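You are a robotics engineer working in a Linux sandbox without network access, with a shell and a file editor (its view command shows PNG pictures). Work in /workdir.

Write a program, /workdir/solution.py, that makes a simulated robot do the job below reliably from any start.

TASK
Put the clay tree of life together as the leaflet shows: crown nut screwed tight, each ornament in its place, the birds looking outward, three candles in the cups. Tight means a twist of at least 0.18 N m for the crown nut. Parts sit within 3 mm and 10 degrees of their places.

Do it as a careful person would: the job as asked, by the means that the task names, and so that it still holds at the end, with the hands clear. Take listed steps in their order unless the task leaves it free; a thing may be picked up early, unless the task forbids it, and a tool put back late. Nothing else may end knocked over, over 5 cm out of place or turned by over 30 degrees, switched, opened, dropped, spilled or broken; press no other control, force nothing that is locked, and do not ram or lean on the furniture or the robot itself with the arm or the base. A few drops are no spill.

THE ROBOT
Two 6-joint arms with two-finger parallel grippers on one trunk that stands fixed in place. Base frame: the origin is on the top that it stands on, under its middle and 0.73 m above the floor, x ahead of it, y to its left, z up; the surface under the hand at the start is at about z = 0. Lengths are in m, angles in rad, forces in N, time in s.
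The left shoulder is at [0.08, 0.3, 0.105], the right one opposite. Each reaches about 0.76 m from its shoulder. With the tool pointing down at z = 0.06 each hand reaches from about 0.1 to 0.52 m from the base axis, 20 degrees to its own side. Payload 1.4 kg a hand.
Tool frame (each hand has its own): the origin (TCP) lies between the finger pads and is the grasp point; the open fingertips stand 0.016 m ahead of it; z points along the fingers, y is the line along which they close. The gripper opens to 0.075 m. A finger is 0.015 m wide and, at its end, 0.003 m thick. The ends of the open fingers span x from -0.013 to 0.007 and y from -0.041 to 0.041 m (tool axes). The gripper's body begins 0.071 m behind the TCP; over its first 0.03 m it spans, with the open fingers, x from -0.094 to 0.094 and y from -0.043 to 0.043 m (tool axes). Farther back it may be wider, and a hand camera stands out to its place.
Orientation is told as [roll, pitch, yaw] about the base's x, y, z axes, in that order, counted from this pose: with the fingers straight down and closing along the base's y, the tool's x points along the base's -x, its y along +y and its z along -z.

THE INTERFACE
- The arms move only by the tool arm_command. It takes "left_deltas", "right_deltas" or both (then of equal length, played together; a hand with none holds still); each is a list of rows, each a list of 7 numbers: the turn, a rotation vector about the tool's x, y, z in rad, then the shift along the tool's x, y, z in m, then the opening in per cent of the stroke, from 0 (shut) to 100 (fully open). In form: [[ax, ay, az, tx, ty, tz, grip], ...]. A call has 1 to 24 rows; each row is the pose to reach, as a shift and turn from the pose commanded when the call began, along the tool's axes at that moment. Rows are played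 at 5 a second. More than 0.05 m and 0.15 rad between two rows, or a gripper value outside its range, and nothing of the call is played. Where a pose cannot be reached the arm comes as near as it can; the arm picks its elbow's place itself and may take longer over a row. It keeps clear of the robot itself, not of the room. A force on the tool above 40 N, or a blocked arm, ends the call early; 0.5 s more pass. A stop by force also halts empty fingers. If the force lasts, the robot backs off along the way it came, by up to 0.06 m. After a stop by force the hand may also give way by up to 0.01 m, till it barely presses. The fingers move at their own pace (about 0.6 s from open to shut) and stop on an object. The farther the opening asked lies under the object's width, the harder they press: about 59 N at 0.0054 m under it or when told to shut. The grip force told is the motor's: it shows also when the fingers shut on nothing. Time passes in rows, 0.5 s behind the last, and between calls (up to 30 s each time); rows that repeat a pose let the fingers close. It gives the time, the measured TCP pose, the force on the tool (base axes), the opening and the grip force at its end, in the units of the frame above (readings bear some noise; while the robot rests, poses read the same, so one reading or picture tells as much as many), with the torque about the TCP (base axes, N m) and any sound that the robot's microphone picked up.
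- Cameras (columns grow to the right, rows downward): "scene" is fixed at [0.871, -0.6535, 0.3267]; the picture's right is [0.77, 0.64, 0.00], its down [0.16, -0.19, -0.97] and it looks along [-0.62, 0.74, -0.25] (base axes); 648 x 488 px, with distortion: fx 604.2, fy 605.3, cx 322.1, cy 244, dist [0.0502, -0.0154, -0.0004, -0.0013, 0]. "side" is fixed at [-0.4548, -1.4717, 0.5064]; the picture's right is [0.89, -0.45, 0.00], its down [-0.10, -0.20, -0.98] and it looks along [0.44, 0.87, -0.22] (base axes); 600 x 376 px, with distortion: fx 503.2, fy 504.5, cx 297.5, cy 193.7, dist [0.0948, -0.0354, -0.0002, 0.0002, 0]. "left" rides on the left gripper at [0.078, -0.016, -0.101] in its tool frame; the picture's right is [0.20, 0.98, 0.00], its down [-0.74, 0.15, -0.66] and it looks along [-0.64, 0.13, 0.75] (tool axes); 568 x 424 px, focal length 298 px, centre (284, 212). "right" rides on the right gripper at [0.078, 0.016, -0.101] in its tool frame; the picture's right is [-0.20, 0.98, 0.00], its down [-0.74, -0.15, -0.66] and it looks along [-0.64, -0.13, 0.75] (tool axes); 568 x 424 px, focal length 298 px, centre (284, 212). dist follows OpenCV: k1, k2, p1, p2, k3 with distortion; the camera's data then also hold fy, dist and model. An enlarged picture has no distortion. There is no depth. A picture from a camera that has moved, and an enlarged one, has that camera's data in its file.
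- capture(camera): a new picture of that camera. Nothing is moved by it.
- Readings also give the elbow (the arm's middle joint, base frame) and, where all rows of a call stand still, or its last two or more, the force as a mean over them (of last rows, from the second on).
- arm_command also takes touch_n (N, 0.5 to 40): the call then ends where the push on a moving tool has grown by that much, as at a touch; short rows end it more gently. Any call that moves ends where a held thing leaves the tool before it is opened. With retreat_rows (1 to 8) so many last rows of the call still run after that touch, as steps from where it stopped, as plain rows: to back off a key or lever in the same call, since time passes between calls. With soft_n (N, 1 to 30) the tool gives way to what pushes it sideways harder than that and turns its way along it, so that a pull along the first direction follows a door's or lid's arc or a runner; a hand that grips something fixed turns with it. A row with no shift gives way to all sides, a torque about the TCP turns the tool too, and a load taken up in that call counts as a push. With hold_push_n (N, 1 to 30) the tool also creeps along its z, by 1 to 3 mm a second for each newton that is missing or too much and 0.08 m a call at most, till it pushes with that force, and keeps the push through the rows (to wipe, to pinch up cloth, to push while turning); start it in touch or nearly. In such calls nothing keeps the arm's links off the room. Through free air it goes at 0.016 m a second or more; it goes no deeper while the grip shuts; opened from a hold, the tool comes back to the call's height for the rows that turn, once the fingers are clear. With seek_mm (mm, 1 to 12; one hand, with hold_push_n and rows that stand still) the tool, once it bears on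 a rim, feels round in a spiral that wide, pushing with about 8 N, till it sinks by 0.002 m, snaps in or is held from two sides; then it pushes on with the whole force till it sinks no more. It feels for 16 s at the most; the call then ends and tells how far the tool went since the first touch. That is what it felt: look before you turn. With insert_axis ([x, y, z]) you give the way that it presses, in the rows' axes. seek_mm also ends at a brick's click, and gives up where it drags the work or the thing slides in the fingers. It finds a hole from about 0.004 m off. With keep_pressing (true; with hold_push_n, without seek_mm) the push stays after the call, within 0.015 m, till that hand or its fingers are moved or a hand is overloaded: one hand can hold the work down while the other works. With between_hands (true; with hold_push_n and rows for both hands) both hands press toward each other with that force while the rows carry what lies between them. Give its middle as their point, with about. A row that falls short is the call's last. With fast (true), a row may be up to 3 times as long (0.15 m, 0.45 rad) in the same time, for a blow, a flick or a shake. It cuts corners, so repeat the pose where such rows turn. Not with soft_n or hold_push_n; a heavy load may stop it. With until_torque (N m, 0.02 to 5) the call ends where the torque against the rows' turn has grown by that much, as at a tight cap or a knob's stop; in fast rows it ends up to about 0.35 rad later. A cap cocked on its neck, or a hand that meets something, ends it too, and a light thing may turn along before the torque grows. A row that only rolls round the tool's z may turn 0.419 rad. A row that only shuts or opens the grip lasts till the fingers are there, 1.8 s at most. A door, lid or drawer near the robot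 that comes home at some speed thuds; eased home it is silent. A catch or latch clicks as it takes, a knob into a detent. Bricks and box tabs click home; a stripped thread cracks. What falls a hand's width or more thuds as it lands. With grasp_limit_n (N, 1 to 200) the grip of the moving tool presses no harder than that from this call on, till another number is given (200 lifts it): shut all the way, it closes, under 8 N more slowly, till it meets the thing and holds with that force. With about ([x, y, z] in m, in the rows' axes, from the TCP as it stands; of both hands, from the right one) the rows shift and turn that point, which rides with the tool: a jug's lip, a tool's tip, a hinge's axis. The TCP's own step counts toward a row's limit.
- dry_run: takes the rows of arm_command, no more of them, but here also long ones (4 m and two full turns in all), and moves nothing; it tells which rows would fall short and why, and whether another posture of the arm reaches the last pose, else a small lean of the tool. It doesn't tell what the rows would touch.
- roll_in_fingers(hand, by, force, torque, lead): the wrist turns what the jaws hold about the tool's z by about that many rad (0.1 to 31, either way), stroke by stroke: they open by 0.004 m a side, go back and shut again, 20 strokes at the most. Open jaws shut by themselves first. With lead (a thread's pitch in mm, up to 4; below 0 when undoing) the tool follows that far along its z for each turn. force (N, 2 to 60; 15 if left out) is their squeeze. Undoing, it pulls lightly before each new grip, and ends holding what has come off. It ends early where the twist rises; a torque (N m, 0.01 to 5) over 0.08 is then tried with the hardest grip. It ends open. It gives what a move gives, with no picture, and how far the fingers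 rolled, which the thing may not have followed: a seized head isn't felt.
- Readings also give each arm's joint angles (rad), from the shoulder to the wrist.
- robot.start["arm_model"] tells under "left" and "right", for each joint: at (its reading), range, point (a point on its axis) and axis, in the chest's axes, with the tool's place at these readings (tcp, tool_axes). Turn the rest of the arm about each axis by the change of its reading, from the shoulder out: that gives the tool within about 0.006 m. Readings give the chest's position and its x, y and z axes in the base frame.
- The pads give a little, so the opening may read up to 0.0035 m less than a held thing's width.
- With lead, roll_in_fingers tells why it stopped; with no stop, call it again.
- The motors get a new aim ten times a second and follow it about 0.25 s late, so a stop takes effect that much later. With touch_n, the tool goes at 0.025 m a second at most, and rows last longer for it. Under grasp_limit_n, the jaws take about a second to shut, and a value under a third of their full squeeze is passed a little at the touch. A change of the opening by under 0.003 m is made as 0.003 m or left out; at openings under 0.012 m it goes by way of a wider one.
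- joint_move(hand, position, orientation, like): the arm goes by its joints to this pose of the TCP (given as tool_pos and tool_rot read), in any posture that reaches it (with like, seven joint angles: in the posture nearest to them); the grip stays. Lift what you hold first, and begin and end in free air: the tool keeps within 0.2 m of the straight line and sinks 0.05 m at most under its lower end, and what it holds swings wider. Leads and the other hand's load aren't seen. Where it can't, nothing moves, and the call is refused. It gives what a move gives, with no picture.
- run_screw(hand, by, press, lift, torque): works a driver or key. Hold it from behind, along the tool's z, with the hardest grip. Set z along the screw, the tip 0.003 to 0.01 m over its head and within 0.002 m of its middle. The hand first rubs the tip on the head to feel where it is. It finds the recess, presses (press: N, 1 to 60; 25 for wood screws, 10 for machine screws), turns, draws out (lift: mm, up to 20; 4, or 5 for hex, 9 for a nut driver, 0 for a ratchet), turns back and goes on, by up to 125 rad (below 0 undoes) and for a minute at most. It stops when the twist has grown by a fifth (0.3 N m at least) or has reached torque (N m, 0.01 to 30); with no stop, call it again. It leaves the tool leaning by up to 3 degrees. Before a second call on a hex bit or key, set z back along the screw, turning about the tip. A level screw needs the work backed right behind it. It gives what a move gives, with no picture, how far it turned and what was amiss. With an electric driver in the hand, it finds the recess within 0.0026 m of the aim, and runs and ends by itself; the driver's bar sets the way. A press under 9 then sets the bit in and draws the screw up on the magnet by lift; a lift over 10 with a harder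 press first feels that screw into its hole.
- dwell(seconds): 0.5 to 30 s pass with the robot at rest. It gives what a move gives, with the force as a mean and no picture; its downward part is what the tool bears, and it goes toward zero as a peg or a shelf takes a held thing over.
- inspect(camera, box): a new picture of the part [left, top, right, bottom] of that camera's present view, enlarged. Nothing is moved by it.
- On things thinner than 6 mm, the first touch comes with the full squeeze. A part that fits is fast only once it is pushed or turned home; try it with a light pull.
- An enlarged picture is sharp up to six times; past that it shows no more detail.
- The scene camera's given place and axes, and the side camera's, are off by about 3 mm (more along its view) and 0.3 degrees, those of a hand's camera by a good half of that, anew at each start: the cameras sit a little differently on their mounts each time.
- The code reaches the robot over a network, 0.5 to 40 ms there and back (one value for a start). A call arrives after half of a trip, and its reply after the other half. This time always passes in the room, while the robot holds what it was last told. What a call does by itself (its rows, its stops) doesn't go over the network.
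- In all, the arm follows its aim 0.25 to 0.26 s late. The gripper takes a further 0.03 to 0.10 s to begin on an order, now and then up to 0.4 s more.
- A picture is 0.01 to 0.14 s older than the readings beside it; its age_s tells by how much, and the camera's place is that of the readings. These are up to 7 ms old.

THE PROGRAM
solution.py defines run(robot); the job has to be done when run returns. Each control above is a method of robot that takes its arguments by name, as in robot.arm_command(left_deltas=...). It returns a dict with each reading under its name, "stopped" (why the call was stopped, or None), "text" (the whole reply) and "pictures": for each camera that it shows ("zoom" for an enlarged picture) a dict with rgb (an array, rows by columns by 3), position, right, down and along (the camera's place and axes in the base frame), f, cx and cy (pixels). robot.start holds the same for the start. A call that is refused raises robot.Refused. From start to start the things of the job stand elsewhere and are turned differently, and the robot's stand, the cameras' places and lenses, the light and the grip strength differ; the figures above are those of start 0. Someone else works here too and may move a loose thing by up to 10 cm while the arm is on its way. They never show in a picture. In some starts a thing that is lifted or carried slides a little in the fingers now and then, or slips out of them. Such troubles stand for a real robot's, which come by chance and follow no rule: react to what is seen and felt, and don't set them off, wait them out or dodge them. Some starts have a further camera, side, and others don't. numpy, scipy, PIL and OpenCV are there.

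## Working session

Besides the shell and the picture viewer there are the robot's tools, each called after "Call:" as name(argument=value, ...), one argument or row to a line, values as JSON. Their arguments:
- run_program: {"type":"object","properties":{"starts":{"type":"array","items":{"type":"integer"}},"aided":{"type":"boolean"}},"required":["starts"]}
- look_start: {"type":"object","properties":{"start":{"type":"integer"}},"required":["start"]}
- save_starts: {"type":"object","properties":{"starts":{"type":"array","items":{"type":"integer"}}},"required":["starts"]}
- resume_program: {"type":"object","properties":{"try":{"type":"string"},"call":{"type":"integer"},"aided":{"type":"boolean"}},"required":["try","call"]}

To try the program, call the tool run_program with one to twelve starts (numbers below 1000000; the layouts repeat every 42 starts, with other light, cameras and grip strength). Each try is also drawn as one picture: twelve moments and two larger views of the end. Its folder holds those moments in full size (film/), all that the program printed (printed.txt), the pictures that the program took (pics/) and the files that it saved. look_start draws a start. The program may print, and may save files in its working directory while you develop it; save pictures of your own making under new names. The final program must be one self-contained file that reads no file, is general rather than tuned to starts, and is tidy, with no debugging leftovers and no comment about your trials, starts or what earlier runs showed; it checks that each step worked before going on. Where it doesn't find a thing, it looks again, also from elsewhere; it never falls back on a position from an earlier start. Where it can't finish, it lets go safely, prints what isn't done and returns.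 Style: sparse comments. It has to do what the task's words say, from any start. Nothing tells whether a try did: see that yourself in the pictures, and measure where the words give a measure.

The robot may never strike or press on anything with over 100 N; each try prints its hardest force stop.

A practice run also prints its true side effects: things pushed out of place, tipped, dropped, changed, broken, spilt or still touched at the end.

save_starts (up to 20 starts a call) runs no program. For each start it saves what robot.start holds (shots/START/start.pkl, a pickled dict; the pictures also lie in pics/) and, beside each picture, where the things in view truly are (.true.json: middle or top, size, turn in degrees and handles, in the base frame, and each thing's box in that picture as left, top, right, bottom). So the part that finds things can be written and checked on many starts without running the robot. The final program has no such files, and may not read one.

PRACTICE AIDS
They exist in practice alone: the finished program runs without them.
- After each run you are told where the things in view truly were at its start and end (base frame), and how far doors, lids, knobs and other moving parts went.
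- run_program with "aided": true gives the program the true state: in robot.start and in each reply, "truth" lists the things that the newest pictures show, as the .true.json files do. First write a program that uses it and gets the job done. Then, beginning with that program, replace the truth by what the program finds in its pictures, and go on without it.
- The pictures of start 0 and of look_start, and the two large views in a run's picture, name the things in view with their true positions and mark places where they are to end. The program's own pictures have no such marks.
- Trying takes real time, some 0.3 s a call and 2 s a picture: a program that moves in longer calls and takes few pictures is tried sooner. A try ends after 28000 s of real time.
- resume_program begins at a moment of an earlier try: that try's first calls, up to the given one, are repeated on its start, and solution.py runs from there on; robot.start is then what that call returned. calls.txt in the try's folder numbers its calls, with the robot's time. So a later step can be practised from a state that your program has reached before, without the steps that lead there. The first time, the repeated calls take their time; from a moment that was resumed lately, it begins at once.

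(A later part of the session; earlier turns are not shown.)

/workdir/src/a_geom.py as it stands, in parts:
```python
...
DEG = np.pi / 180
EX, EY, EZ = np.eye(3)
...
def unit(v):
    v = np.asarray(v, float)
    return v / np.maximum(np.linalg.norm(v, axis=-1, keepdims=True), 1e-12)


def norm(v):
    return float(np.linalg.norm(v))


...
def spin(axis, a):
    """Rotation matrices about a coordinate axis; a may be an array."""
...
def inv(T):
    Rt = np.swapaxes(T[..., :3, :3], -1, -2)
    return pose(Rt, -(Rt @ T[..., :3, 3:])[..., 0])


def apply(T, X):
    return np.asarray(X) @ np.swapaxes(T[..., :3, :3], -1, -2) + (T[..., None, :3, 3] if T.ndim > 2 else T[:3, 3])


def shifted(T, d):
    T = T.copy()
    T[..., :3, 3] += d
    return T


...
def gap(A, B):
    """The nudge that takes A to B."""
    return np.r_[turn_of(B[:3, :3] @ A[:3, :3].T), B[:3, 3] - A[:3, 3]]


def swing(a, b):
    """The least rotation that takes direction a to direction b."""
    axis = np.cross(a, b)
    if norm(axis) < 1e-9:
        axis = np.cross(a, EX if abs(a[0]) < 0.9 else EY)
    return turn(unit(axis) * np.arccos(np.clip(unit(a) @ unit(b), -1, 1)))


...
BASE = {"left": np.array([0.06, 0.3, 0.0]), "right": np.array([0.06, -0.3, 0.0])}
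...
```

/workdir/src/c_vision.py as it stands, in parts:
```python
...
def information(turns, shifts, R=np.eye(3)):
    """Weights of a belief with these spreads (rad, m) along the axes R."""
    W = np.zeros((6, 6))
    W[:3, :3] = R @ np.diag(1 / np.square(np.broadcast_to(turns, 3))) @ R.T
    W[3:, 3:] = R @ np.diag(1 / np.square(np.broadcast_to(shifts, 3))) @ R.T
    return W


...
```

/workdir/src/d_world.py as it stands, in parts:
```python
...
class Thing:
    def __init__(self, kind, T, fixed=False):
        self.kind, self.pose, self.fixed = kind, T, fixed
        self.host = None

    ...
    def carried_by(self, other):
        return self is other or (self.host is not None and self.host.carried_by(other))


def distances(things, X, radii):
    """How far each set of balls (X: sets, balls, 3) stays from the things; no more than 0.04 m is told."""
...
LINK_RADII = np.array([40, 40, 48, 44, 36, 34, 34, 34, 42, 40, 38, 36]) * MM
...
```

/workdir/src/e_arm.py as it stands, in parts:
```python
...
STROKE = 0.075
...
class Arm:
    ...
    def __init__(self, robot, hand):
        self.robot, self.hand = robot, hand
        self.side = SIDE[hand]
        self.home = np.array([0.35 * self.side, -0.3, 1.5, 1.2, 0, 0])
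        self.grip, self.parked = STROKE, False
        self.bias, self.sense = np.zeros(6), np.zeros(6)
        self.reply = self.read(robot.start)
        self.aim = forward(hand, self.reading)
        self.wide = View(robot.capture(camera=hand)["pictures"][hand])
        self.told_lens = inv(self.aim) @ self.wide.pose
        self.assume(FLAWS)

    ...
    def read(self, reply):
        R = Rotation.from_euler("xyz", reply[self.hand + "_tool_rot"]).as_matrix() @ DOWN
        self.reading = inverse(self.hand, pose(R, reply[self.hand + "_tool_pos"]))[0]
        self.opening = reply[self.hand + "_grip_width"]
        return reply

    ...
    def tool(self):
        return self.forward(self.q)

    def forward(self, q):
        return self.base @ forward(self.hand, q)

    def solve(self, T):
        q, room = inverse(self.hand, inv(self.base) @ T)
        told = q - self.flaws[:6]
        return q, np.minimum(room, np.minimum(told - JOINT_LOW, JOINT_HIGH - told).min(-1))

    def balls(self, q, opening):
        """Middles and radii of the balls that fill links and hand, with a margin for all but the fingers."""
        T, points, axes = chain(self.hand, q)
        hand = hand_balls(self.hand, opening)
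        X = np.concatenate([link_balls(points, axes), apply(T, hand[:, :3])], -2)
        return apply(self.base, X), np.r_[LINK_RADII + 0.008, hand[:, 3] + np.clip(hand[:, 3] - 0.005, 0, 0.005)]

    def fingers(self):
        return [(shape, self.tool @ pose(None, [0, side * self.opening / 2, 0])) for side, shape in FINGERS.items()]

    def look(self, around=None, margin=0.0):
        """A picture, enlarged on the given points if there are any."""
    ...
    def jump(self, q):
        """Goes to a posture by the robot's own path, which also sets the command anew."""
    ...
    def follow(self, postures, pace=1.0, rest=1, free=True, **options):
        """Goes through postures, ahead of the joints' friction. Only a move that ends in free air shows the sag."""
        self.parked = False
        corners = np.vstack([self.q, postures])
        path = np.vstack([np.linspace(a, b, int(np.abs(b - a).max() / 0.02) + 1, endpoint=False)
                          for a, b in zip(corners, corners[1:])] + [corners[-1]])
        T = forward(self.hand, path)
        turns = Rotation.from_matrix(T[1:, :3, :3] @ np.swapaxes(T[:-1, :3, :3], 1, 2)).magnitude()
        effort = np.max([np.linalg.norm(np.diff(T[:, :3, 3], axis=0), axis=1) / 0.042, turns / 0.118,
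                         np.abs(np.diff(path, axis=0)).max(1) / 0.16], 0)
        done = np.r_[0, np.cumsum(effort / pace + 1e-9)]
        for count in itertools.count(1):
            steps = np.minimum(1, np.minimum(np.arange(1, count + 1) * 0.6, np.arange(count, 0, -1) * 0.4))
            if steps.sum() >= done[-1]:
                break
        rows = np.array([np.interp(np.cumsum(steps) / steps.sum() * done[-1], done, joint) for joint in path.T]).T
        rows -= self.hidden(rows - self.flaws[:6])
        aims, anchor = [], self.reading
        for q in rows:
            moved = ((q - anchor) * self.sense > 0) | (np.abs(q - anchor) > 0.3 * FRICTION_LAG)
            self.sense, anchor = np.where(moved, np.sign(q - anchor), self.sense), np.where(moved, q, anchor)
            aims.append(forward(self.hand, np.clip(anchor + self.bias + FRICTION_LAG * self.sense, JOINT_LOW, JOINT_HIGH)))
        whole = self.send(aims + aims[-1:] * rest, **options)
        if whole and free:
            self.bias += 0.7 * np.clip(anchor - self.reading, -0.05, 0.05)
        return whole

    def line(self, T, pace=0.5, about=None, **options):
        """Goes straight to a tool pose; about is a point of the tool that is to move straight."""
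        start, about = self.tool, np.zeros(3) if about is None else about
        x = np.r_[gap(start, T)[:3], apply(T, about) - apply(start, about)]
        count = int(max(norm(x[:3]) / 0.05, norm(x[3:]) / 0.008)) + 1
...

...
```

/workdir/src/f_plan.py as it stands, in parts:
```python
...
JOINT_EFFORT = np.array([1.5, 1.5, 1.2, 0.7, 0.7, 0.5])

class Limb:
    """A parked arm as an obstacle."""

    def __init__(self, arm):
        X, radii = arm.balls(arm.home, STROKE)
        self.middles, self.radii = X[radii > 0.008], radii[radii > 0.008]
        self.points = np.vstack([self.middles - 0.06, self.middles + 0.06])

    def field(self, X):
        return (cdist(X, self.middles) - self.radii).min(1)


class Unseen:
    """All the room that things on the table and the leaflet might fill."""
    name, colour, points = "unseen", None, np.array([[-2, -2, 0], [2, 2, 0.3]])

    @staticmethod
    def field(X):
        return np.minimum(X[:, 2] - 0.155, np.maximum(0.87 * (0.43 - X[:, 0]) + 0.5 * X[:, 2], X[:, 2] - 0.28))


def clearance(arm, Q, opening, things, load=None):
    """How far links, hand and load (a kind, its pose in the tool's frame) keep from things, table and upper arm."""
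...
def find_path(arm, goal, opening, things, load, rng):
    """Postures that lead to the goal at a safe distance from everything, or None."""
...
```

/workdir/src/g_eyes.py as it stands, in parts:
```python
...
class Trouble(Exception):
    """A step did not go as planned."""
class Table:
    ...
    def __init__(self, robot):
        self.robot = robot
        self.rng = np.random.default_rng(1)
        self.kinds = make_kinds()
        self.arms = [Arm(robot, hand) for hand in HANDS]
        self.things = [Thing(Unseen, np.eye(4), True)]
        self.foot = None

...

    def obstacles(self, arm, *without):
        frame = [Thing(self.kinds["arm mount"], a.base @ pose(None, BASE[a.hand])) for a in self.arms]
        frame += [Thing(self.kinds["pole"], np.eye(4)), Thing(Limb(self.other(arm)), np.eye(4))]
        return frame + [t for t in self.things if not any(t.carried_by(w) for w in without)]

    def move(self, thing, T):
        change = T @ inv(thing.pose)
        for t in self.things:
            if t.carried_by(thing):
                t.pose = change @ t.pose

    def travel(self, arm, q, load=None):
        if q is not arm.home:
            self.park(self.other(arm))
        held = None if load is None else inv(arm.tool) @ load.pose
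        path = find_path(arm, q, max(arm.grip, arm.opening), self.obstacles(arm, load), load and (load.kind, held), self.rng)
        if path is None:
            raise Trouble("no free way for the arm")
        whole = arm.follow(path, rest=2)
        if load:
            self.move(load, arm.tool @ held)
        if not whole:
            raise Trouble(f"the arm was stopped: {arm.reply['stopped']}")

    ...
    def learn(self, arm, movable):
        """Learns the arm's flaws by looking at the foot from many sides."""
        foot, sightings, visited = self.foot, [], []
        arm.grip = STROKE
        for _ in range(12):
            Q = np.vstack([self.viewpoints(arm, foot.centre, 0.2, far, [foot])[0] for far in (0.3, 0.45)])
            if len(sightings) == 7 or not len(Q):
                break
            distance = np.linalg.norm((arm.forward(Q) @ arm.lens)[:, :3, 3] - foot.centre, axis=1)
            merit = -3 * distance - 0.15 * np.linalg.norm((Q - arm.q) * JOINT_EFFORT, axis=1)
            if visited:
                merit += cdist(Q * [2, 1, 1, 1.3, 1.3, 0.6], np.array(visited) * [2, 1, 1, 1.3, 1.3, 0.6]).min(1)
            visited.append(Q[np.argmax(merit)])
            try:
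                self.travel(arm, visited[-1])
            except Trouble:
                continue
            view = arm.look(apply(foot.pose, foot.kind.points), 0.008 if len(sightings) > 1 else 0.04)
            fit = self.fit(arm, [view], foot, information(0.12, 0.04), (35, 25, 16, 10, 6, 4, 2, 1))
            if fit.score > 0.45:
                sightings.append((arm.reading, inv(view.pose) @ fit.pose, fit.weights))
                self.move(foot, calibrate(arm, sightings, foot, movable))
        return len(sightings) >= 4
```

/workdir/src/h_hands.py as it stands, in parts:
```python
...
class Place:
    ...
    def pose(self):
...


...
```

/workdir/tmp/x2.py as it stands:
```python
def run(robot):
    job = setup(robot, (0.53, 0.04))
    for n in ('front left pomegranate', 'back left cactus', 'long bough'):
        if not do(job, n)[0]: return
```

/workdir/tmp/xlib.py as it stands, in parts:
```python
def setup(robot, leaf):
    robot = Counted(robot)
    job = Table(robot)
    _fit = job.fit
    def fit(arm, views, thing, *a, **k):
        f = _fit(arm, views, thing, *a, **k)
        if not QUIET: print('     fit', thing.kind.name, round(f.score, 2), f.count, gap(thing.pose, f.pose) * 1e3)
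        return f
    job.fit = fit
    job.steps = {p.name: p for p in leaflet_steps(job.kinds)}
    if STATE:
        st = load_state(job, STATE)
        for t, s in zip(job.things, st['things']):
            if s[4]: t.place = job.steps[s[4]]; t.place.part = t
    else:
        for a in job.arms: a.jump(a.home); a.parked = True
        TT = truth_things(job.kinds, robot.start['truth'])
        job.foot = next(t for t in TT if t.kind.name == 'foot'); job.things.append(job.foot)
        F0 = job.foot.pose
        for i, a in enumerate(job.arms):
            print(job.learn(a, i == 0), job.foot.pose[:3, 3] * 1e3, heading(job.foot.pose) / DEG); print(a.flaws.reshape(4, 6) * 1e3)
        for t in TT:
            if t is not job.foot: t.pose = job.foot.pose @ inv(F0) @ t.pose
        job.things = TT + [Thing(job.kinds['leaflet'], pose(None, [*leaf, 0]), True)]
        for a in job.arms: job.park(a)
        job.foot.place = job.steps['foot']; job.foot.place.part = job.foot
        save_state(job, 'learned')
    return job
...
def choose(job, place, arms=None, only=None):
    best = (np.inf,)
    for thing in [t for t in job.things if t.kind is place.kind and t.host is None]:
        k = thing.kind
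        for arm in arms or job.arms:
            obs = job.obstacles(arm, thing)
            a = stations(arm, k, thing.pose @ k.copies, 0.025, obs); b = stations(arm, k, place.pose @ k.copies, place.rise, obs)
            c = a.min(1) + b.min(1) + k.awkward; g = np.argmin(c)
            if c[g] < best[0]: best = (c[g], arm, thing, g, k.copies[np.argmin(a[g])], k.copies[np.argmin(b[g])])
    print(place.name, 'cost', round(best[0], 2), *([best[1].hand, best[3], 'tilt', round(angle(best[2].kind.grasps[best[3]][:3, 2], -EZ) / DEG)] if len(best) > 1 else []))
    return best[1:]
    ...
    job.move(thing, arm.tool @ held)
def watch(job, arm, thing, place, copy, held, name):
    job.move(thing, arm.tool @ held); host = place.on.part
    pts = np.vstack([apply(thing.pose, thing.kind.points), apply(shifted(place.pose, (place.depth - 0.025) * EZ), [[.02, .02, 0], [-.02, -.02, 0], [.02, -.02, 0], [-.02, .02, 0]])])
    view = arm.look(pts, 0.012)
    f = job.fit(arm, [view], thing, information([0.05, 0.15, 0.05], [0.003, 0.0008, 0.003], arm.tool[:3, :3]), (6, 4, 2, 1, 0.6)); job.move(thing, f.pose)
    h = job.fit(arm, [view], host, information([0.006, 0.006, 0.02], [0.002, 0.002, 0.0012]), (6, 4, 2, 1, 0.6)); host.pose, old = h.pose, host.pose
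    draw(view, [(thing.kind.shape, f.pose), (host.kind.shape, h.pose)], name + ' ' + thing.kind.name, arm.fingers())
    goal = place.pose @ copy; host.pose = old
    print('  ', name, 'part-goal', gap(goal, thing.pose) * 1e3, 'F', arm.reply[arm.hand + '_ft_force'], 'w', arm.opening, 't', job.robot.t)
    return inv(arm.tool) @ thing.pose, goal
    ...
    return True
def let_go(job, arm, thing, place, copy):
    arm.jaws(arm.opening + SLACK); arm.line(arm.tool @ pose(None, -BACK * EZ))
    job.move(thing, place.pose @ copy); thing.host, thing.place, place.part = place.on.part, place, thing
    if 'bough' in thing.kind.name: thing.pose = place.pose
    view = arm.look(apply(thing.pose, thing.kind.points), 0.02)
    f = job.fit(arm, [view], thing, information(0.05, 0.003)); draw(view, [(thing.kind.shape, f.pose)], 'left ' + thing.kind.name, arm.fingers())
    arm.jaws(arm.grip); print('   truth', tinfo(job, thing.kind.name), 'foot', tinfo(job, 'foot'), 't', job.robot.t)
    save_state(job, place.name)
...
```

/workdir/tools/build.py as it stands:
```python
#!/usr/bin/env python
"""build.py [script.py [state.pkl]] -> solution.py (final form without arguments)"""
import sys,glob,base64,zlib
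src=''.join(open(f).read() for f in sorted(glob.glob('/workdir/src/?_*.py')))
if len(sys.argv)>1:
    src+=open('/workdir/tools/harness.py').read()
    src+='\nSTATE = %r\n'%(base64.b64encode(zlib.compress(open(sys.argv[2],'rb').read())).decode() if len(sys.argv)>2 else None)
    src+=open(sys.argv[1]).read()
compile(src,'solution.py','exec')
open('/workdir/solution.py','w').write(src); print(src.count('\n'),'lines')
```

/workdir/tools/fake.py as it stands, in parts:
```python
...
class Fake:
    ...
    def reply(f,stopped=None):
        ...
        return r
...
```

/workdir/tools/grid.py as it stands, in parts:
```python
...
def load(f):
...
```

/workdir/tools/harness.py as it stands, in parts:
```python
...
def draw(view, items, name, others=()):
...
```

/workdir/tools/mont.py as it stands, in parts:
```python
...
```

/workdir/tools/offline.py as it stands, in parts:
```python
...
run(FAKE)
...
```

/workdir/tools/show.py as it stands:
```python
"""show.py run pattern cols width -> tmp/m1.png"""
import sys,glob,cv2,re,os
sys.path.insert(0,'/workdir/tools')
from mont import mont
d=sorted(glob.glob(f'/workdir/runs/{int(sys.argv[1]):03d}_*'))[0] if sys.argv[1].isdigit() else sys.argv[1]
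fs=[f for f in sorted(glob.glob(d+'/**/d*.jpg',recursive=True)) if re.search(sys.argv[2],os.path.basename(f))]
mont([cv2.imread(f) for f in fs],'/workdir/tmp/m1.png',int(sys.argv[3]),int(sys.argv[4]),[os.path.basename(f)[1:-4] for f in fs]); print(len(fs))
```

View /workdir/tmp/m1.png

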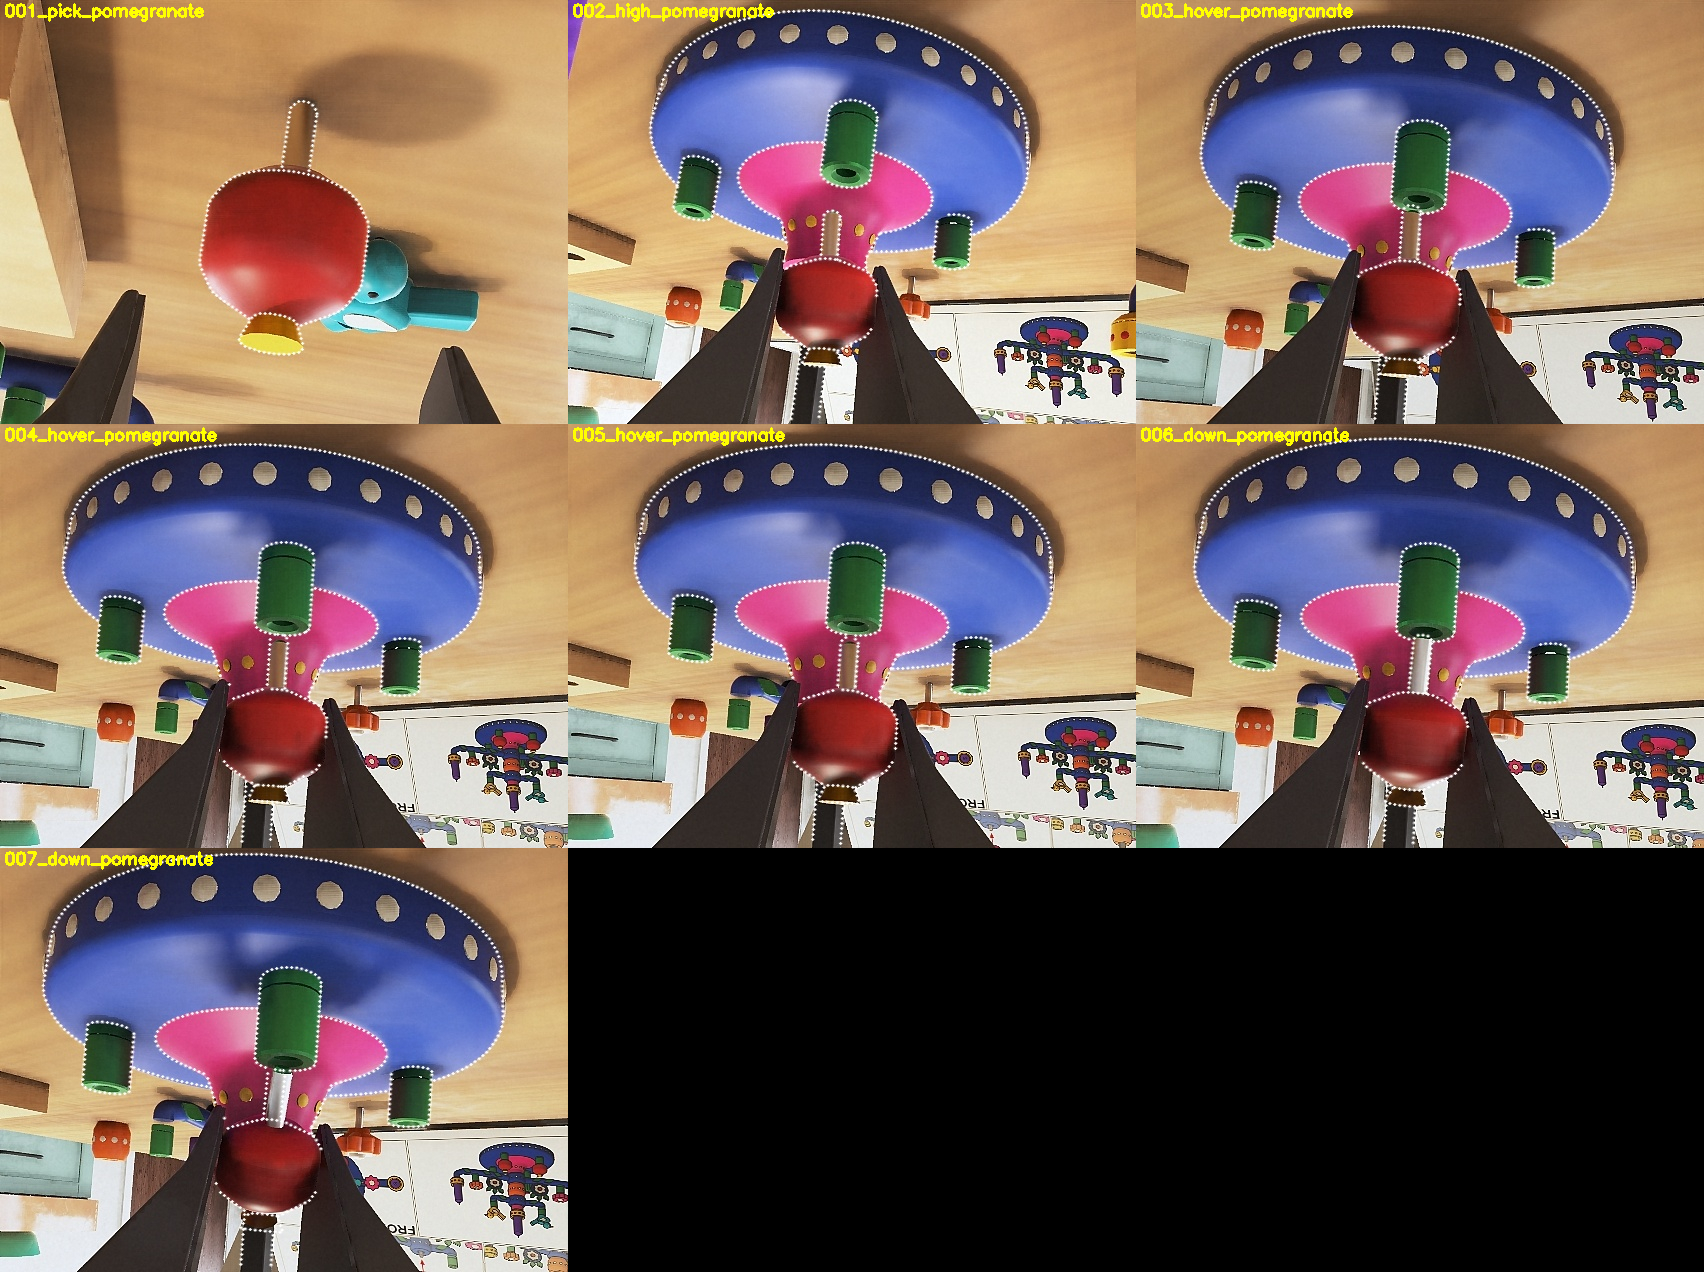

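```bash
cd /workdir && python - <<'EOF'
s=open('src/f_plan.py').read()
a=s.index('class Limb:'); b=s.index('class Unseen')
s=s[:a]+'''class Limb:
    """An arm in some postures, as an obstacle."""
    colour = None

    def __init__(self, arm, postures, margin):
        X, radii = arm.balls(np.array(postures), arm.opening)
        keep = (radii > 0.008) | (np.arange(len(radii)) % 3 == 0)
        self.middles, self.radii = X[:, keep].reshape(-1, 3), np.tile(radii[keep] + margin, len(X))
        self.points = np.vstack([self.middles - 0.09, self.middles + 0.09])

    def field(self, X):
        return (cdist(X, self.middles) - self.radii).min(1)


'''+s[b:]
open('src/f_plan.py','w').write(s)
s=open('src/g_eyes.py').read()
a=s.index('    def obstacles('); b=s.index('    def move(')
s=s[:a]+'''    def obstacles(self, *without):
        frame = [Thing(self.kinds["arm mount"], arm.base @ pose(None, BASE[arm.hand])) for arm in self.arms]
        return frame + [Thing(self.kinds["pole"])] + [t for t in self.things if not any(t.carried_by(w) for w in without)]

    def neighbour(self, arm, postures=None, margin=0.015):
        other = self.other(arm)
        return [Thing(Limb(other, [other.q] if postures is None else postures, margin))]

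'''+s[b:]
a=s.index('    def travel('); b=s.index('    def fit(')
s=s[:a]+'''    def travel(self, arm, q, load=None, may_clear=True):
        """Moves an arm to a posture; the other arm goes home first if it is in the way and may be sent."""
        held = load and inv(arm.tool) @ load.pose
        carried, opening = load and (load.kind, held), max(arm.grip, arm.opening)
        if may_clear and distances(self.neighbour(arm, margin=0.05), *arm.balls(np.linspace(arm.q, q, 8), opening)).min() < 0.02:
            self.park(self.other(arm))
        path = find_path(arm, q, opening, self.obstacles(load) + self.neighbour(arm), carried, self.rng)
        if path is None:
            raise Trouble("no free way for the arm")
        whole = arm.follow(path, rest=2)
        if load:
            self.move(load, arm.tool @ held)
        if not whole:
            raise Trouble(f"the arm was stopped: {arm.reply['stopped']}")

    def park(self, arm):
        if np.abs(arm.q - arm.home).max() > 0.1:
            self.travel(arm, arm.home, may_clear=False)

    def viewpoints(self, arm, target, near, far, without=(), steep=(25, 90), beside=None, count=3000):
        """Postures in which the camera has the target in plain view, and the directions it looks along.
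        The other arm is taken to be at home unless its postures are given."""
        u = self.rng.uniform(size=(5, count))
        slope = np.arcsin(np.interp(u[1], (0, 1), np.sin(np.radians(steep))))
        R = spin(2, 2 * np.pi * u[0]) @ spin(1, np.pi / 2 + slope) @ spin(2, 2 * np.pi * u[2])
        eyes = target - R[..., 2] * (near + u[3] * (far - near))[:, None]
        Q, room = arm.solve(pose(R @ spin(0, -0.2 - 0.15 * u[4]), eyes) @ inv(arm.lens))
        Q, eyes = Q[room > 0.1][:300], eyes[room > 0.1][:300]
        if not len(Q):
            return Q, eyes
        beside = [self.other(arm).home] if beside is None else beside
        rays = unit(eyes - target)
        sight = target + rays[:, None] * np.geomspace(0.012, 0.85 * np.linalg.norm(eyes - target, axis=1), 24).T[..., None]
        links = arm.balls(Q, STROKE)[0][:, :len(LINK_RADII) - 3]
        ok = np.linalg.norm(sight[:, :, None] - links[:, None], axis=-1).min((1, 2)) > 0.07
        screens = [t for t in self.obstacles(*without) if t.kind is not Unseen] + self.neighbour(arm, beside, -0.004)
        ok &= distances(screens, sight, 0.0) > 0.005
        ok &= clearance(arm, Q, STROKE, self.obstacles() + self.neighbour(arm, beside)) > 0.025
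        return Q[ok], -rays[ok]

'''+s[b:]
s=s.replace("Thing(Unseen, np.eye(4), True)","Thing(Unseen, fixed=True)")
s=s.replace('''        arm.grip = STROKE
        for _ in range(12):''','''        arm.grip = STROKE
        self.park(self.other(arm))
        for _ in range(12):''')
open('src/g_eyes.py','w').write(s)
s=open('src/d_world.py').read()
s=s.replace("def __init__(self, kind, T, fixed=False):","def __init__(self, kind, T=np.eye(4), fixed=False):")
open('src/d_world.py','w').write(s)
s=open('src/e_arm.py').read()
s=s.replace("self.grip, self.parked = STROKE, False","self.grip = STROKE").replace("        self.parked = False\n","")
open('src/e_arm.py','w').write(s)

s=open('tmp/xlib.py').read()
s=s.replace("obs = job.obstacles(arm, thing)","obs = job.obstacles(thing) + job.neighbour(arm, [job.other(arm).home])")
a=s.index('def watch('); b=s.index('def let_go')
s=s[:a]+'''def post(job, arm, thing, place, postures):
    """The other arm goes to where it sees the mouth from the side."""
    eye = job.other(arm); mouth = apply(place.pose, (place.depth + 0.002) * EZ)
    own = mouth - (arm.forward(postures[0]) @ arm.lens)[:3, 3]
    Q, rays = job.viewpoints(eye, mouth, 0.17, 0.45, [thing], (8, 40), postures, 6000)
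    cross = np.abs(np.cross(unit(rays * [1, 1, 0]), unit(own * [1, 1, 0]))[:, 2])
    far = np.linalg.norm((eye.forward(Q) @ eye.lens)[:, :3, 3] - mouth, axis=1)
    cost = -4 * np.minimum(cross, 0.9) + 3 * far - 2 * rays[:, 2] + 0.3 * np.linalg.norm((Q - eye.q) * JOINT_EFFORT, axis=1)
    k = np.argmin(cost); print('   post', len(Q), 'cross', round(cross[k], 2), 'far', round(far[k], 2), 'elev', round(np.arcsin(-rays[k, 2]) / DEG))
    eye.grip = STROKE; job.travel(eye, Q[k], may_clear=False)
def watch(job, arm, thing, place, copy, held, name):
    job.move(thing, arm.tool @ held); host = place.on.part; goal = place.pose @ copy
    near = apply(thing.pose, thing.kind.points); near = near[np.linalg.norm(near[:, :2] - goal[:2, 3], axis=1) < 0.07]
    pts = np.vstack([near, apply(shifted(place.pose, (place.depth - 0.025) * EZ), [[.02, .02, 0], [-.02, -.02, 0], [.02, -.02, 0], [-.02, .02, 0]])])
    views = [a.look(pts, 0.01) for a in (arm, job.other(arm))]
    for view in views:
        h = job.fit(arm, [view], host, information([0.005, 0.005, 0.01], 0.002), (6, 4, 2, 1, 0.6))
        view.pose = host.pose @ inv(h.pose) @ view.pose
    f = job.fit(arm, views, thing, information([0.05, 0.1, 0.05], 0.003, arm.tool[:3, :3]), (6, 4, 2, 1, 0.6)); job.move(thing, f.pose)
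    for view in views: draw(view, [(thing.kind.shape, f.pose), (host.kind.shape, host.pose)], name + ' ' + thing.kind.name, arm.fingers())
    print('  ', name, 'part-goal', gap(goal, thing.pose) * 1e3, 'F', arm.reply[arm.hand + '_ft_force'], 'w', arm.opening, 't', job.robot.t)
    return inv(arm.tool) @ thing.pose, goal
def put(job, arm, thing, place, copy, release=True, stages=(0.005, 0.02)):
    held = inv(arm.tool) @ thing.pose; goal = place.pose @ copy
    job.travel(arm, arm.solve(shifted(goal, place.rise * EZ) @ inv(held))[0], thing)
    arm.line(shifted(goal, (place.depth + 0.007) * EZ) @ inv(held), 0.3, held[:3, 3])
    post(job, arm, thing, place, [arm.q, arm.solve(goal @ inv(held))[0]])
    held, goal = watch(job, arm, thing, place, copy, held, 'high')
    for k in range(4):
        if thing.kind.round: goal = pose(swing(thing.pose[:3, 2], goal[:3, 2]) @ thing.pose[:3, :3], goal[:3, 3]); copy = inv(place.pose) @ goal
        T = shifted(goal, (place.depth + 0.003) * EZ) @ inv(held); arm.line(T, 0.3, held[:3, 3]); print('   ctl', gap(T @ held, arm.tool @ held) * 1e3)
        held, goal = watch(job, arm, thing, place, copy, held, 'hover')
        if norm(gap(goal, thing.pose)[3:5]) < 0.0007: break
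    for z in sorted({max(place.depth - d, 0) for d in stages} | {-0.001}, reverse=True):
        T = shifted(goal, z * EZ) @ inv(held); arm.line(T, 0.25, held[:3, 3], free=False); e = gap(T @ held, arm.tool @ held); print('   down', round(z * 1e3), e * 1e3, arm.reply['stopped'])
        watch(job, arm, thing, place, copy, held, 'down')
        if e[5] > 0.006: print('STALL'); return False
    if release: let_go(job, arm, thing, place, copy)
    return True
'''+s[s.index('def let_go'):]
s=s.replace("a.jump(a.home); a.parked = True","a.jump(a.home)")
open('tmp/xlib.py','w').write(s)
EOF
cat tmp/xlib.py tmp/x2.py > tmp/x.py; python tools/build.py tmp/x.py && python tools/offline.py 35 2>&1 | cut -c1-270 | grep -v fit | tail -42;  python tools/build.py tmp/x.py runs/014_start35/state_0039_learned.pkl; sed -n 36,42p runs/014_start35/calls.txt | cut -c1-150
```

```text
1302 lines
   down -1 [-0.8 -0.  -0.2 -0.1  0.   0.1] None
   down part-goal [-2.   3.7  2.2 -0.2  0.  -0.9] F [0, 0, 0] w 0.02729452258510675 t 105.40000000000079
   truth [] foot [] t 108.30000000000081
back left cactus cost 0.88 left 12 tilt 0
   at grasp [-0.8  2.1 -0.3 -0.3 -0.1 -0.3]
   closed 0.02340195216941182 0.0245 [-0.8  2.1 -0.3 -0.3 -0.1 -0.3] 0 113.40000000000086
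   lifted [-1.1 -1.9  2.   0.4 -0.1  0.4] 0.02340195216941182 [0, 0, 0] [-0.3 -0.1  0.7 -0.4  0.5 -0.1]
   post 21 cross 0.98 far 0.27 elev 12
   high part-goal [ 4.1 -1.8  1.9  0.1  0.5 21.9] F [0, 0, 0] w 0.02340195216941182 t 120.40000000000093
   ctl [-1.   0.1  1.3 -0.1 -0.1  0. ]
   hover part-goal [-2.8  1.1  2.6 -0.1 -0.2 18. ] F [0, 0, 0] w 0.02340195216941182 t 121.30000000000094
   down 10 [ 1.2  0.2  1.4 -0.   0.2 -0.1] None
   down part-goal [ 2.7 -0.9  2.2  0.1  0.2  9.8] F [0, 0, 0] w 0.02340195216941182 t 122.40000000000094
   down 0 [ 1.3 -0.8  1.4  0.   0.2 -0. ] None
   down part-goal [-1.7 -1.6 -1.4  0.1  0.1  0. ] F [0, 0, 0] w 0.02340195216941182 t 123.50000000000095
   down -1 [ 1.3 -0.9  2.4  0.2  0.3 -0. ] None
   down part-goal [-1.1 -3.4  1.4  0.3  0.3 -1. ] F [0, 0, 0] w 0.02340195216941182 t 124.40000000000096
   truth [] foot [] t 127.30000000000098
long bough cost 2.16 left 3 tilt 20
   at grasp [-1.6  1.   0.2 -0.3 -0.3 -0.1]
   closed 0.008008100143327312 0.007 [-1.6  1.   0.2 -0.3 -0.3 -0.1] 0 138.5000000000005
   lifted [-0.9  0.9  1.7 -0.1  0.2 -0. ] 0.008008100143327312 [0, 0, 0] [-0.5 -0.3  0.3 -0.2  1.  -0.8]
Traceback (most recent call last):
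  File "/workdir/tools/offline.py", line 8, in <module>
    run(FAKE)
    ~~~^^^^^^
  File "/workdir/solution.py", line 1302, in run
    if not do(job, n)[0]: return
           ~~^^^^^^^^
  File "/workdir/solution.py", line 1298, in do
    take(job, arm, thing, g, c); d = d @ inv(c); return put(job, arm, thing, place, d, **kw), arm, thing, d
                                                        ~~~^^^^^^^^^^^^^^^^^^^^^^^^^^^^^^^^^
  File "/workdir/solution.py", line 1275, in put
    post(job, arm, thing, place, [arm.q, arm.solve(goal @ inv(held))[0]])
    ~~~~^^^^^^^^^^^^^^^^^^^^^^^^^^^^^^^^^^^^^^^^^^^^^^^^^^^^^^^^^^^^^^^^^
  File "/workdir/solution.py", line 1257, in post
    k = np.argmin(cost); print('   post', len(Q), 'cross', round(cross[k], 2), 'far', round(far[k], 2), 'elev', round(np.arcsin(-rays[k, 2]) / DEG))
ValueError: attempt to get argmin of an empty sequence
1302 lines
36 80.0 s inspect
37 83.6 s arm_command
38 83.7 s inspect
39 87.3 s arm_command
40 90.0 s arm_command
41 90.0 s inspect
42 91.8 s arm_command
```

```bash
cd /workdir && python - <<'EOF'
s=open('src/g_eyes.py').read()
s=s.replace('''        u = self.rng.uniform(size=(5, count))
        slope = np.arcsin(np.interp(u[1], (0, 1), np.sin(np.radians(steep))))
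        R = spin(2, 2 * np.pi * u[0]) @ spin(1, np.pi / 2 + slope) @ spin(2, 2 * np.pi * u[2])
        eyes = target - R[..., 2] * (near + u[3] * (far - near))[:, None]
        Q, room = arm.solve(pose(R @ spin(0, -0.2 - 0.15 * u[4]), eyes) @ inv(arm.lens))
        Q, eyes = Q[room > 0.1][:300], eyes[room > 0.1][:300]
''','''        rng, out = self.rng, target - BASE[arm.hand]
        slope = np.arcsin(rng.uniform(*np.sin(np.radians(steep)), count))
        R = spin(2, rng.normal(np.arctan2(out[1], out[0]), 1.2, count)) @ spin(1, np.pi / 2 + slope)
        R = R @ spin(2, rng.normal(np.pi / 2, 1.0, count))
        eyes = target - R[..., 2] * rng.uniform(near, far, (count, 1))
        Q, room = arm.solve(pose(R @ spin(0, -rng.uniform(0.2, 0.35, count)), eyes) @ inv(arm.lens))
        Q, eyes = Q[room > 0.1][:400], eyes[room > 0.1][:400]
''').replace("self.neighbour(arm, beside, -0.004)","self.neighbour(arm, beside[:1], -0.004)").replace("count=3000","count=4000")
open('src/g_eyes.py','w').write(s)
EOF
cat tmp/xlib.py tmp/x2.py > tmp/x.py; python tools/build.py tmp/x.py && python tools/offline.py 35 2>&1 | cut -c1-270 | grep -v fit | grep -E "post|HITS|EVENT|sim|Err";  python tools/build.py tmp/x.py runs/014_start35/state_0039_learned.pkl
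```

```text
1303 lines
   post 78 cross 0.95 far 0.25 elev 12
   post 73 cross 1.0 far 0.26 elev 10
   post 19 cross 0.91 far 0.3 elev 12
EVENTS [('grip', 'pomegranate', np.float64(0.2)), ('seated', 'pomegranate', [0.3, -0.1, -0.6]), ('grip', 'cactus', np.float64(0.1)), ('seated', 'cactus', [-0.3, -0.1, -1.1]), ('grip', 'long bough', np.float64(0.1)), ('seated', 'long bough', [-0.2, 0.1, -0.8])]
HITS 0 []
start 35 sim 173 calls 72 pics 55 real 9
1303 lines
```

Call:
resume_program(
  try="014_start35",
  call=39,
  aided=true,
)

```text
start 35: the program ran to its end; ended at 179 s after 98 calls; force stops 0; side effects: none; picture: runs/015_start35/film.png
truly, at the start (base frame, m): tree foot middle [0.307, 0.025, 0.075], turned -89.0 degrees; long bough middle [0.475, 0.262, 0.031], turned -95.0 degrees; trunk bead middle [0.459, -0.274, 0.018], turned -9.0 degrees; short bough middle [0.439, -0.109, 0.021], turned -166.0 degrees; clay cactus middle [0.135, 0.194, 0.026], turned -169.0 degrees; clay pomegranate middle [0.268, 0.424, 0.02], turned -46.0 degrees; clay flower middle [0.465, -0.015, 0.016], turned -59.0 degrees; clay bird middle [0.34, 0.454, 0.007], turned -121.0 degrees; clay bird middle [0.153, 0.317, 0.007], turned -143.0 degrees; clay flower middle [0.38, 0.209, 0.016], turned -171.0 degrees; clay cactus middle [0.4, 0.344, 0.026], turned 34.0 degrees; clay pomegranate middle [0.172, 0.336, 0.02], turned -19.0 degrees; purple candle middle [0.553, -0.252, 0.034], turned 141.0 degrees; purple candle middle [0.185, 0.048, 0.034], turned -27.0 degrees; purple candle middle [0.174, -0.383, 0.034], turned 48.0 degrees; crown nut middle [0.2, -0.13, 0.017], turned -4.0 degrees
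truly, at the end (base frame, m): tree foot middle [0.307, 0.025, 0.075], turned -89.0 degrees; long bough middle [0.308, 0.024, 0.081], turned -90.0 degrees; trunk bead middle [0.459, -0.274, 0.018], turned -9.0 degrees; short bough middle [0.439, -0.109, 0.021], turned -166.0 degrees; clay cactus middle [0.348, 0.061, 0.047], turned -166.0 degrees; clay pomegranate middle [0.266, 0.061, 0.041], turned -90.0 degrees; clay flower middle [0.465, -0.015, 0.016], turned -59.0 degrees; clay bird middle [0.34, 0.454, 0.007], turned -121.0 degrees; clay bird middle [0.153, 0.317, 0.007], turned -143.0 degrees; clay flower middle [0.38, 0.209, 0.016], turned -171.0 degrees; clay cactus middle [0.4, 0.344, 0.026], turned 34.0 degrees; clay pomegranate middle [0.172, 0.336, 0.02], turned -19.0 degrees; purple candle middle [0.553, -0.252, 0.034], turned 141.0 degrees; purple candle middle [0.185, 0.048, 0.034], turned -27.0 degrees; purple candle middle [0.174, -0.383, 0.034], turned 48.0 degrees; crown nut middle [0.2, -0.13, 0.017], turned -4.0 degrees
4, 1.0, -0.8] w 0.0238 t 141.5
     fit cactus 0.79 72 [ -2.    0.6 -36.    1.5   0.   -0. ]
   truth [([0.348, 0.061, 0.047], -166.0, 0), ([0.4, 0.344, 0.026], 34.0, 0)] foot [([0.307, 0.025, 0.075], -89.0, 0)] t 145.2
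long bough cost 1.94 left 3 tilt 20
     fit long bough 0.75 166 [ 0.   2.   3.9 -0.6  0.1  1.9]
   at grasp [-1.9 -1.4 -5.8 -0.   0.   0.8]
   closed 0.0059 0.007 [-3.8  0.3 -1.4 -0.3 -0.2  0.6] 53.2 156.1
   lifted [-4.9  2.1  1.3  0.7 -0.6 -0.7] 0.0059 [-0.5, 0.6, -2.5] [ 0.2 -4.   6.2 -2.4  1.5  1.2]
   post 28 cross 0.76 far 0.32 elev 8
     fit foot 0.98 8 [ 0.5 -0.3 -0.2  0.5  0.9 -0.4]
     fit foot 0.88 78 [-0.9 -1.3  0.5 -1.1  0.5 -0.6]
     fit long bough 0.66 516 [ 4.  -1.   0.2 -0.3 -1.2  0.4]
   high part-goal [  7.7   1.1   2.9  -0.2  -0.4 102.9] F [0.4, -1.3, -1.2] w 0.0059 t 166.2
   ctl [ 6.6  2.9  4.1 -0.5  1.1 -0.6]
     fit foot 0.74 13 [-0.1  0.2 -0.  -0.3 -0.2  0.1]
     fit foot 0.92 77 [-1.  -1.4  0.7 -1.   0.3 -0.6]
     fit long bough 0.6 518 [ 3.9  0.4  3.7  0.7  1.7 -1. ]
   hover part-goal [10.5  3.3  7.8  0.2  2.8 99. ] F [1.5, -2.1, -0.7] w 0.0059 t 167.6
   ctl [-3.   1.2 -0.5  0.3  0.3  0.2]
     fit foot 0.98 8 [-0.4 -0.   0.1  0.1 -0.6  0.3]
     fit foot 0.91 80 [-0.8 -1.1 -0.  -0.8  0.5 -0.6]
     fit long bough 0.62 513 [-0.6  3.8  1.1 -0.4 -0.2  0.1]
   hover part-goal [ -3.6   5.    0.6  -0.1   0.1 100.9] F [-0.2, 0.2, -2.0] w 0.0059 t 168.8
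   down 93 [-3.2 -3.2 -2.9 -0.4 -0.3 -0.1] None
     fit foot 0.96 11 [-0.5  0.4 -0.2 -0.7 -0.9  0.5]
     fit foot 0.92 73 [-0.8 -1.  -0.1 -0.7  0.4 -0.5]
     fit long bough 0.66 523 [-3.8 -0.8 -0.7  0.7 -0.1 -0.1]
   down part-goal [-7.  -3.9 -3.6  0.3 -0.4 92.5] F [1.0, -2.7, -0.7] w 0.0059 t 170.4
   down 78 [-6.9 -5.8 -4.8  0.   0.1  1.8] None
     fit foot 0.92 21 [-1.  -0.3 -0.9  0.2 -1.4  1.5]
     fit foot 0.98 59 [-0.5 -0.8  0.5 -0.7  0.3 -0. ]
     fit long bough 0.55 532 [-3.9 -6.2 -2.4  0.2 -0.6 -0. ]
   down part-goal [-10.8 -12.1  -7.1   0.2  -0.6  79.4] F [-1.2, 0.9, -2.9] w 0.0059 t 172.2
   down -1 [ 0.1 -5.6 -6.8 -0.1  0.2  2.9] None
     fit foot 0.79 210 [-1.6  2.2  0.4 -0.6 -0.2  0. ]
     fit foot 0.74 180 [ 2.  -4.1  0.9 -0.   0.6 -0. ]
     fit long bough 0.59 473 [-7.2 -3.7 -4.6  0.5 -0.9  0.6]
   down part-goal [ -7.1  -9.3 -11.4   0.4  -0.7   2.5] F [0.5, 0.1, -1.8] w 0.0059 t 175.2
     fit long bough 0.7 108 [-1.5  7.4 -9.3  1.   0.2  0.5]
   truth [([0.308, 0.024, 0.081], -90.0, 0)] foot [([0.307, 0.025, 0.075], -89.0, 0)] t 178.8
```

```bash
cd /workdir && grep -v "fit foot" runs/015_start35/printed.txt | head -48 | cut -c1-150; python tools/show.py 15 '00[2-3]|02[67]|02[89]|03[0-9]' 4 440; ls runs/015_start35 | tr '\n' ' '
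```

```text
front left pomegranate cost 1.23 left 20 tilt 40
     fit pomegranate 0.75 174 [ 5.1 -1.7 22.6 -0.5  0.3  2.8]
   at grasp [ -4.3  -1.4 -13.3  -1.5   0.1  -1.1]
   closed 0.0266 0.028 [ 4.3 -1.7  1.5 -0.7  1.5  0.3] 26.6 95.5
   lifted [ 6.7 -4.8  1.2  0.9  0.6  0.2] 0.0266 [-0.6, 0.5, -1.3] [-5.6  3.  -3.5 -1.   6.   9.7]
   post 82 cross 0.92 far 0.27 elev 12
     fit pomegranate 0.39 232 [-15.5 112.9  21.7  -4.3  -0.6  -0. ]
   high part-goal [-11.7 121.3  27.6  -4.8  -0.6  20.6] F [-0.1, -0.1, 0.8] w 0.0266 t 105.6
   ctl [-6.2  1.2  2.4 -1.4 -0.2  0.2]
     fit pomegranate 0.35 233 [-29.1  -0.8   7.5   0.9  -0.6   0. ]
   hover part-goal [-35.3   0.4   9.8  -0.5  -0.8  18.2] F [0.5, 0.6, -0.7] w 0.0266 t 107.5
   ctl [-8.  -7.1 -0.5  1.6 -1.5  1.3]
     fit pomegranate 0.34 236 [ 4.   3.6 -4.7 -0.   0.2  0.2]
   hover part-goal [-4.  -3.5 -5.2  1.5 -1.3 19.6] F [-0.4, 1.2, -0.6] w 0.0266 t 108.9
   ctl [-0.8 -2.3 -0.6  1.  -0.1  0.2]
     fit pomegranate 0.35 233 [-8.7 -3.9  2.  -0.  -0.5  0. ]
   hover part-goal [-9.5 -6.3  1.4  0.9 -0.6 18.2] F [0.7, 0.3, 0.6] w 0.0266 t 110.0
   ctl [-0.5 -2.5  0.5  1.2  0.9 -0.7]
     fit pomegranate 0.36 229 [12.4 -1.3  0.4 -0.7 -0.1  0. ]
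   hover part-goal [11.9 -3.9  0.9  0.5  0.8 17.3] F [0.4, 1.0, -0.5] w 0.0266 t 111.1
   down 10 [ 9.   3.6 -7.8 -1.8  0.5 -1.5] None
     fit pomegranate 0.38 192 [-16.8 -32.7  -0.8   1.2   0.    0.2]
   down part-goal [ -7.7 -29.3  -8.5  -0.6   0.5   8.7] F [-0.1, -0.1, 1.4] w 0.0266 t 112.7
   down 0 [11.2  9.8 -5.5 -1.5  1.  -0.2] None
     fit pomegranate 0.35 102 [ -8.9 -53.9   1.4   2.8  -0.7   0.3]
   down part-goal [  2.4 -44.2  -3.8   1.3   0.4   0.1] F [-4.2, 2.8, 8.5] w 0.0266 t 114.2
   down -1 [ 7.2  3.8 -6.2 -1.8  0.4  1.1] None
     fit pomegranate 0.75 21 [12.4 23.4  2.2 -0.1  0.7 -0.5]
   down part-goal [19.4 27.3 -4.1 -2.   1.1 -0.4] F [-2.3, 1.6, 4.9] w 0.0266 t 115.5
     fit pomegranate 0.0 0 [0. 0. 0. 0. 0. 0.]
   truth [([0.266, 0.061, 0.041], -90.0, 0), ([0.172, 0.336, 0.02], -19.0, 0)] foot [([0.307, 0.025, 0.075], -89.0, 0)] t 119.0
back left cactus cost 0.86 left 12 tilt 0
     fit cactus 0.9 151 [-1.2 -3.7  3.8  0.2 -0.1  0.6]
   at grasp [ 6.5  5.8  3.2 -0.2  1.1 -1.9]
   closed 0.0241 0.0245 [-4.5 -0.7 -0.5  0.1 -0.5 -0.3] 21.3 126.8
   lifted [-3.1 -2.   6.1 -0.4  0.3  0.1] 0.0241 [-0.1, -0.2, -0.5] [ 2.2  3.4 -4.9  4.  -2.8 -5.6]
   post 74 cross 0.87 far 0.24 elev 9
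     fit cactus 0.64 199 [16.5 -2.  20.3 -0.6  1.7  0.2]
   high part-goal [17.3  0.  17.9 -0.5  2.7 22.3] F [1.1, -1.0, 1.0] w 0.0241 t 134.5
   ctl [ 1.4  1.6 -0.4  0.3 -0.  -0.1]
     fit cactus 0.55 193 [-13.7   5.6 -19.2  -1.   -1.6   0.1]
   hover part-goal [-12.2   7.2 -19.6  -0.8  -1.6  18. ] F [2.3, -1.5, -0.2] w 0.0238 t 136.0
   ctl [-0.9  0.6 -1.5 -1.1 -0.9 -0.3]
     fit cactus 0.57 202 [ 7.3 -1.9 25.9  0.7  0.9 -0.3]
   hover part-goal [ 6.3 -1.3 24.4 -0.4  0.  17.4] F [1.3, 1.1, 0.0] w 0.0238 t 137.5
   down 10 [ 1.9 -2.1  7.5  0.4  1.6 -1.2] None
     fit cactus 0.42 173 [-13.4   3.1 -27.8  -0.8  -1.3   0. ]
   down part-goal [-11.5   1.  -20.3  -0.4   0.3   8.8] F [1.2, -0.8, 0.1] w 0.0238 t 138.9
16
calls.txt d001_pick_pomegranate.jpg d002_high_pomegranate.jpg d003_high_pomegranate.jpg d004_hover_pomegranate.jpg d005_hover_pomegranate.jpg d006_hover_pomegranate.jpg d007_hover_pomegranate.jpg d008_hover_pomegranate.jpg d009_hover_pomegranate.jpg d010_hover_pomegranate.jpg d011_hover_pomegranate.jpg d012_down_pomegranate.jpg d013_down_pomegranate.jpg d014_down_pomegranate.jpg d015_down_pomegranate.jpg d016_down_pomegranate.jpg d017_down_pomegranate.jpg d018_left_pomegranate.jpg d019_pick_cactus.jpg d020_high_cactus.jpg d021_high_cactus.jpg d022_hover_cactus.jpg d023_hover_cactus.jpg d024_hover_cactus.jpg d025_hover_cactus.jpg d026_down_cactus.jpg d027_down_cactus.jpg d028_down_cactus.jpg d029_down_cactus.jpg d030_down_cactus.jpg d031_down_cactus.jpg d032_left_cactus.jpg d033_pick_long_bough.jpg d034_high_long_bough.jpg d035_high_long_bough.jpg d036_hover_long_bough.jpg d037_hover_long_bough.jpg d038_hover_long_bough.jpg d039_hover_long_bough.jpg d040_down_long_bough.jpg d041_down_long_bough.jpg d042_down_long_bough.jpg d043_down_long_bough.jpg d044_down_long_bough.jpg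 d045_down_long_bough.jpg d046_left_long_bough.jpg film film.png pics printed.txt solution.py state_0077_front_left_pomegranate.pkl state_0107_back_left_cactus.pkl state_0137_long_bough.pkl 
```

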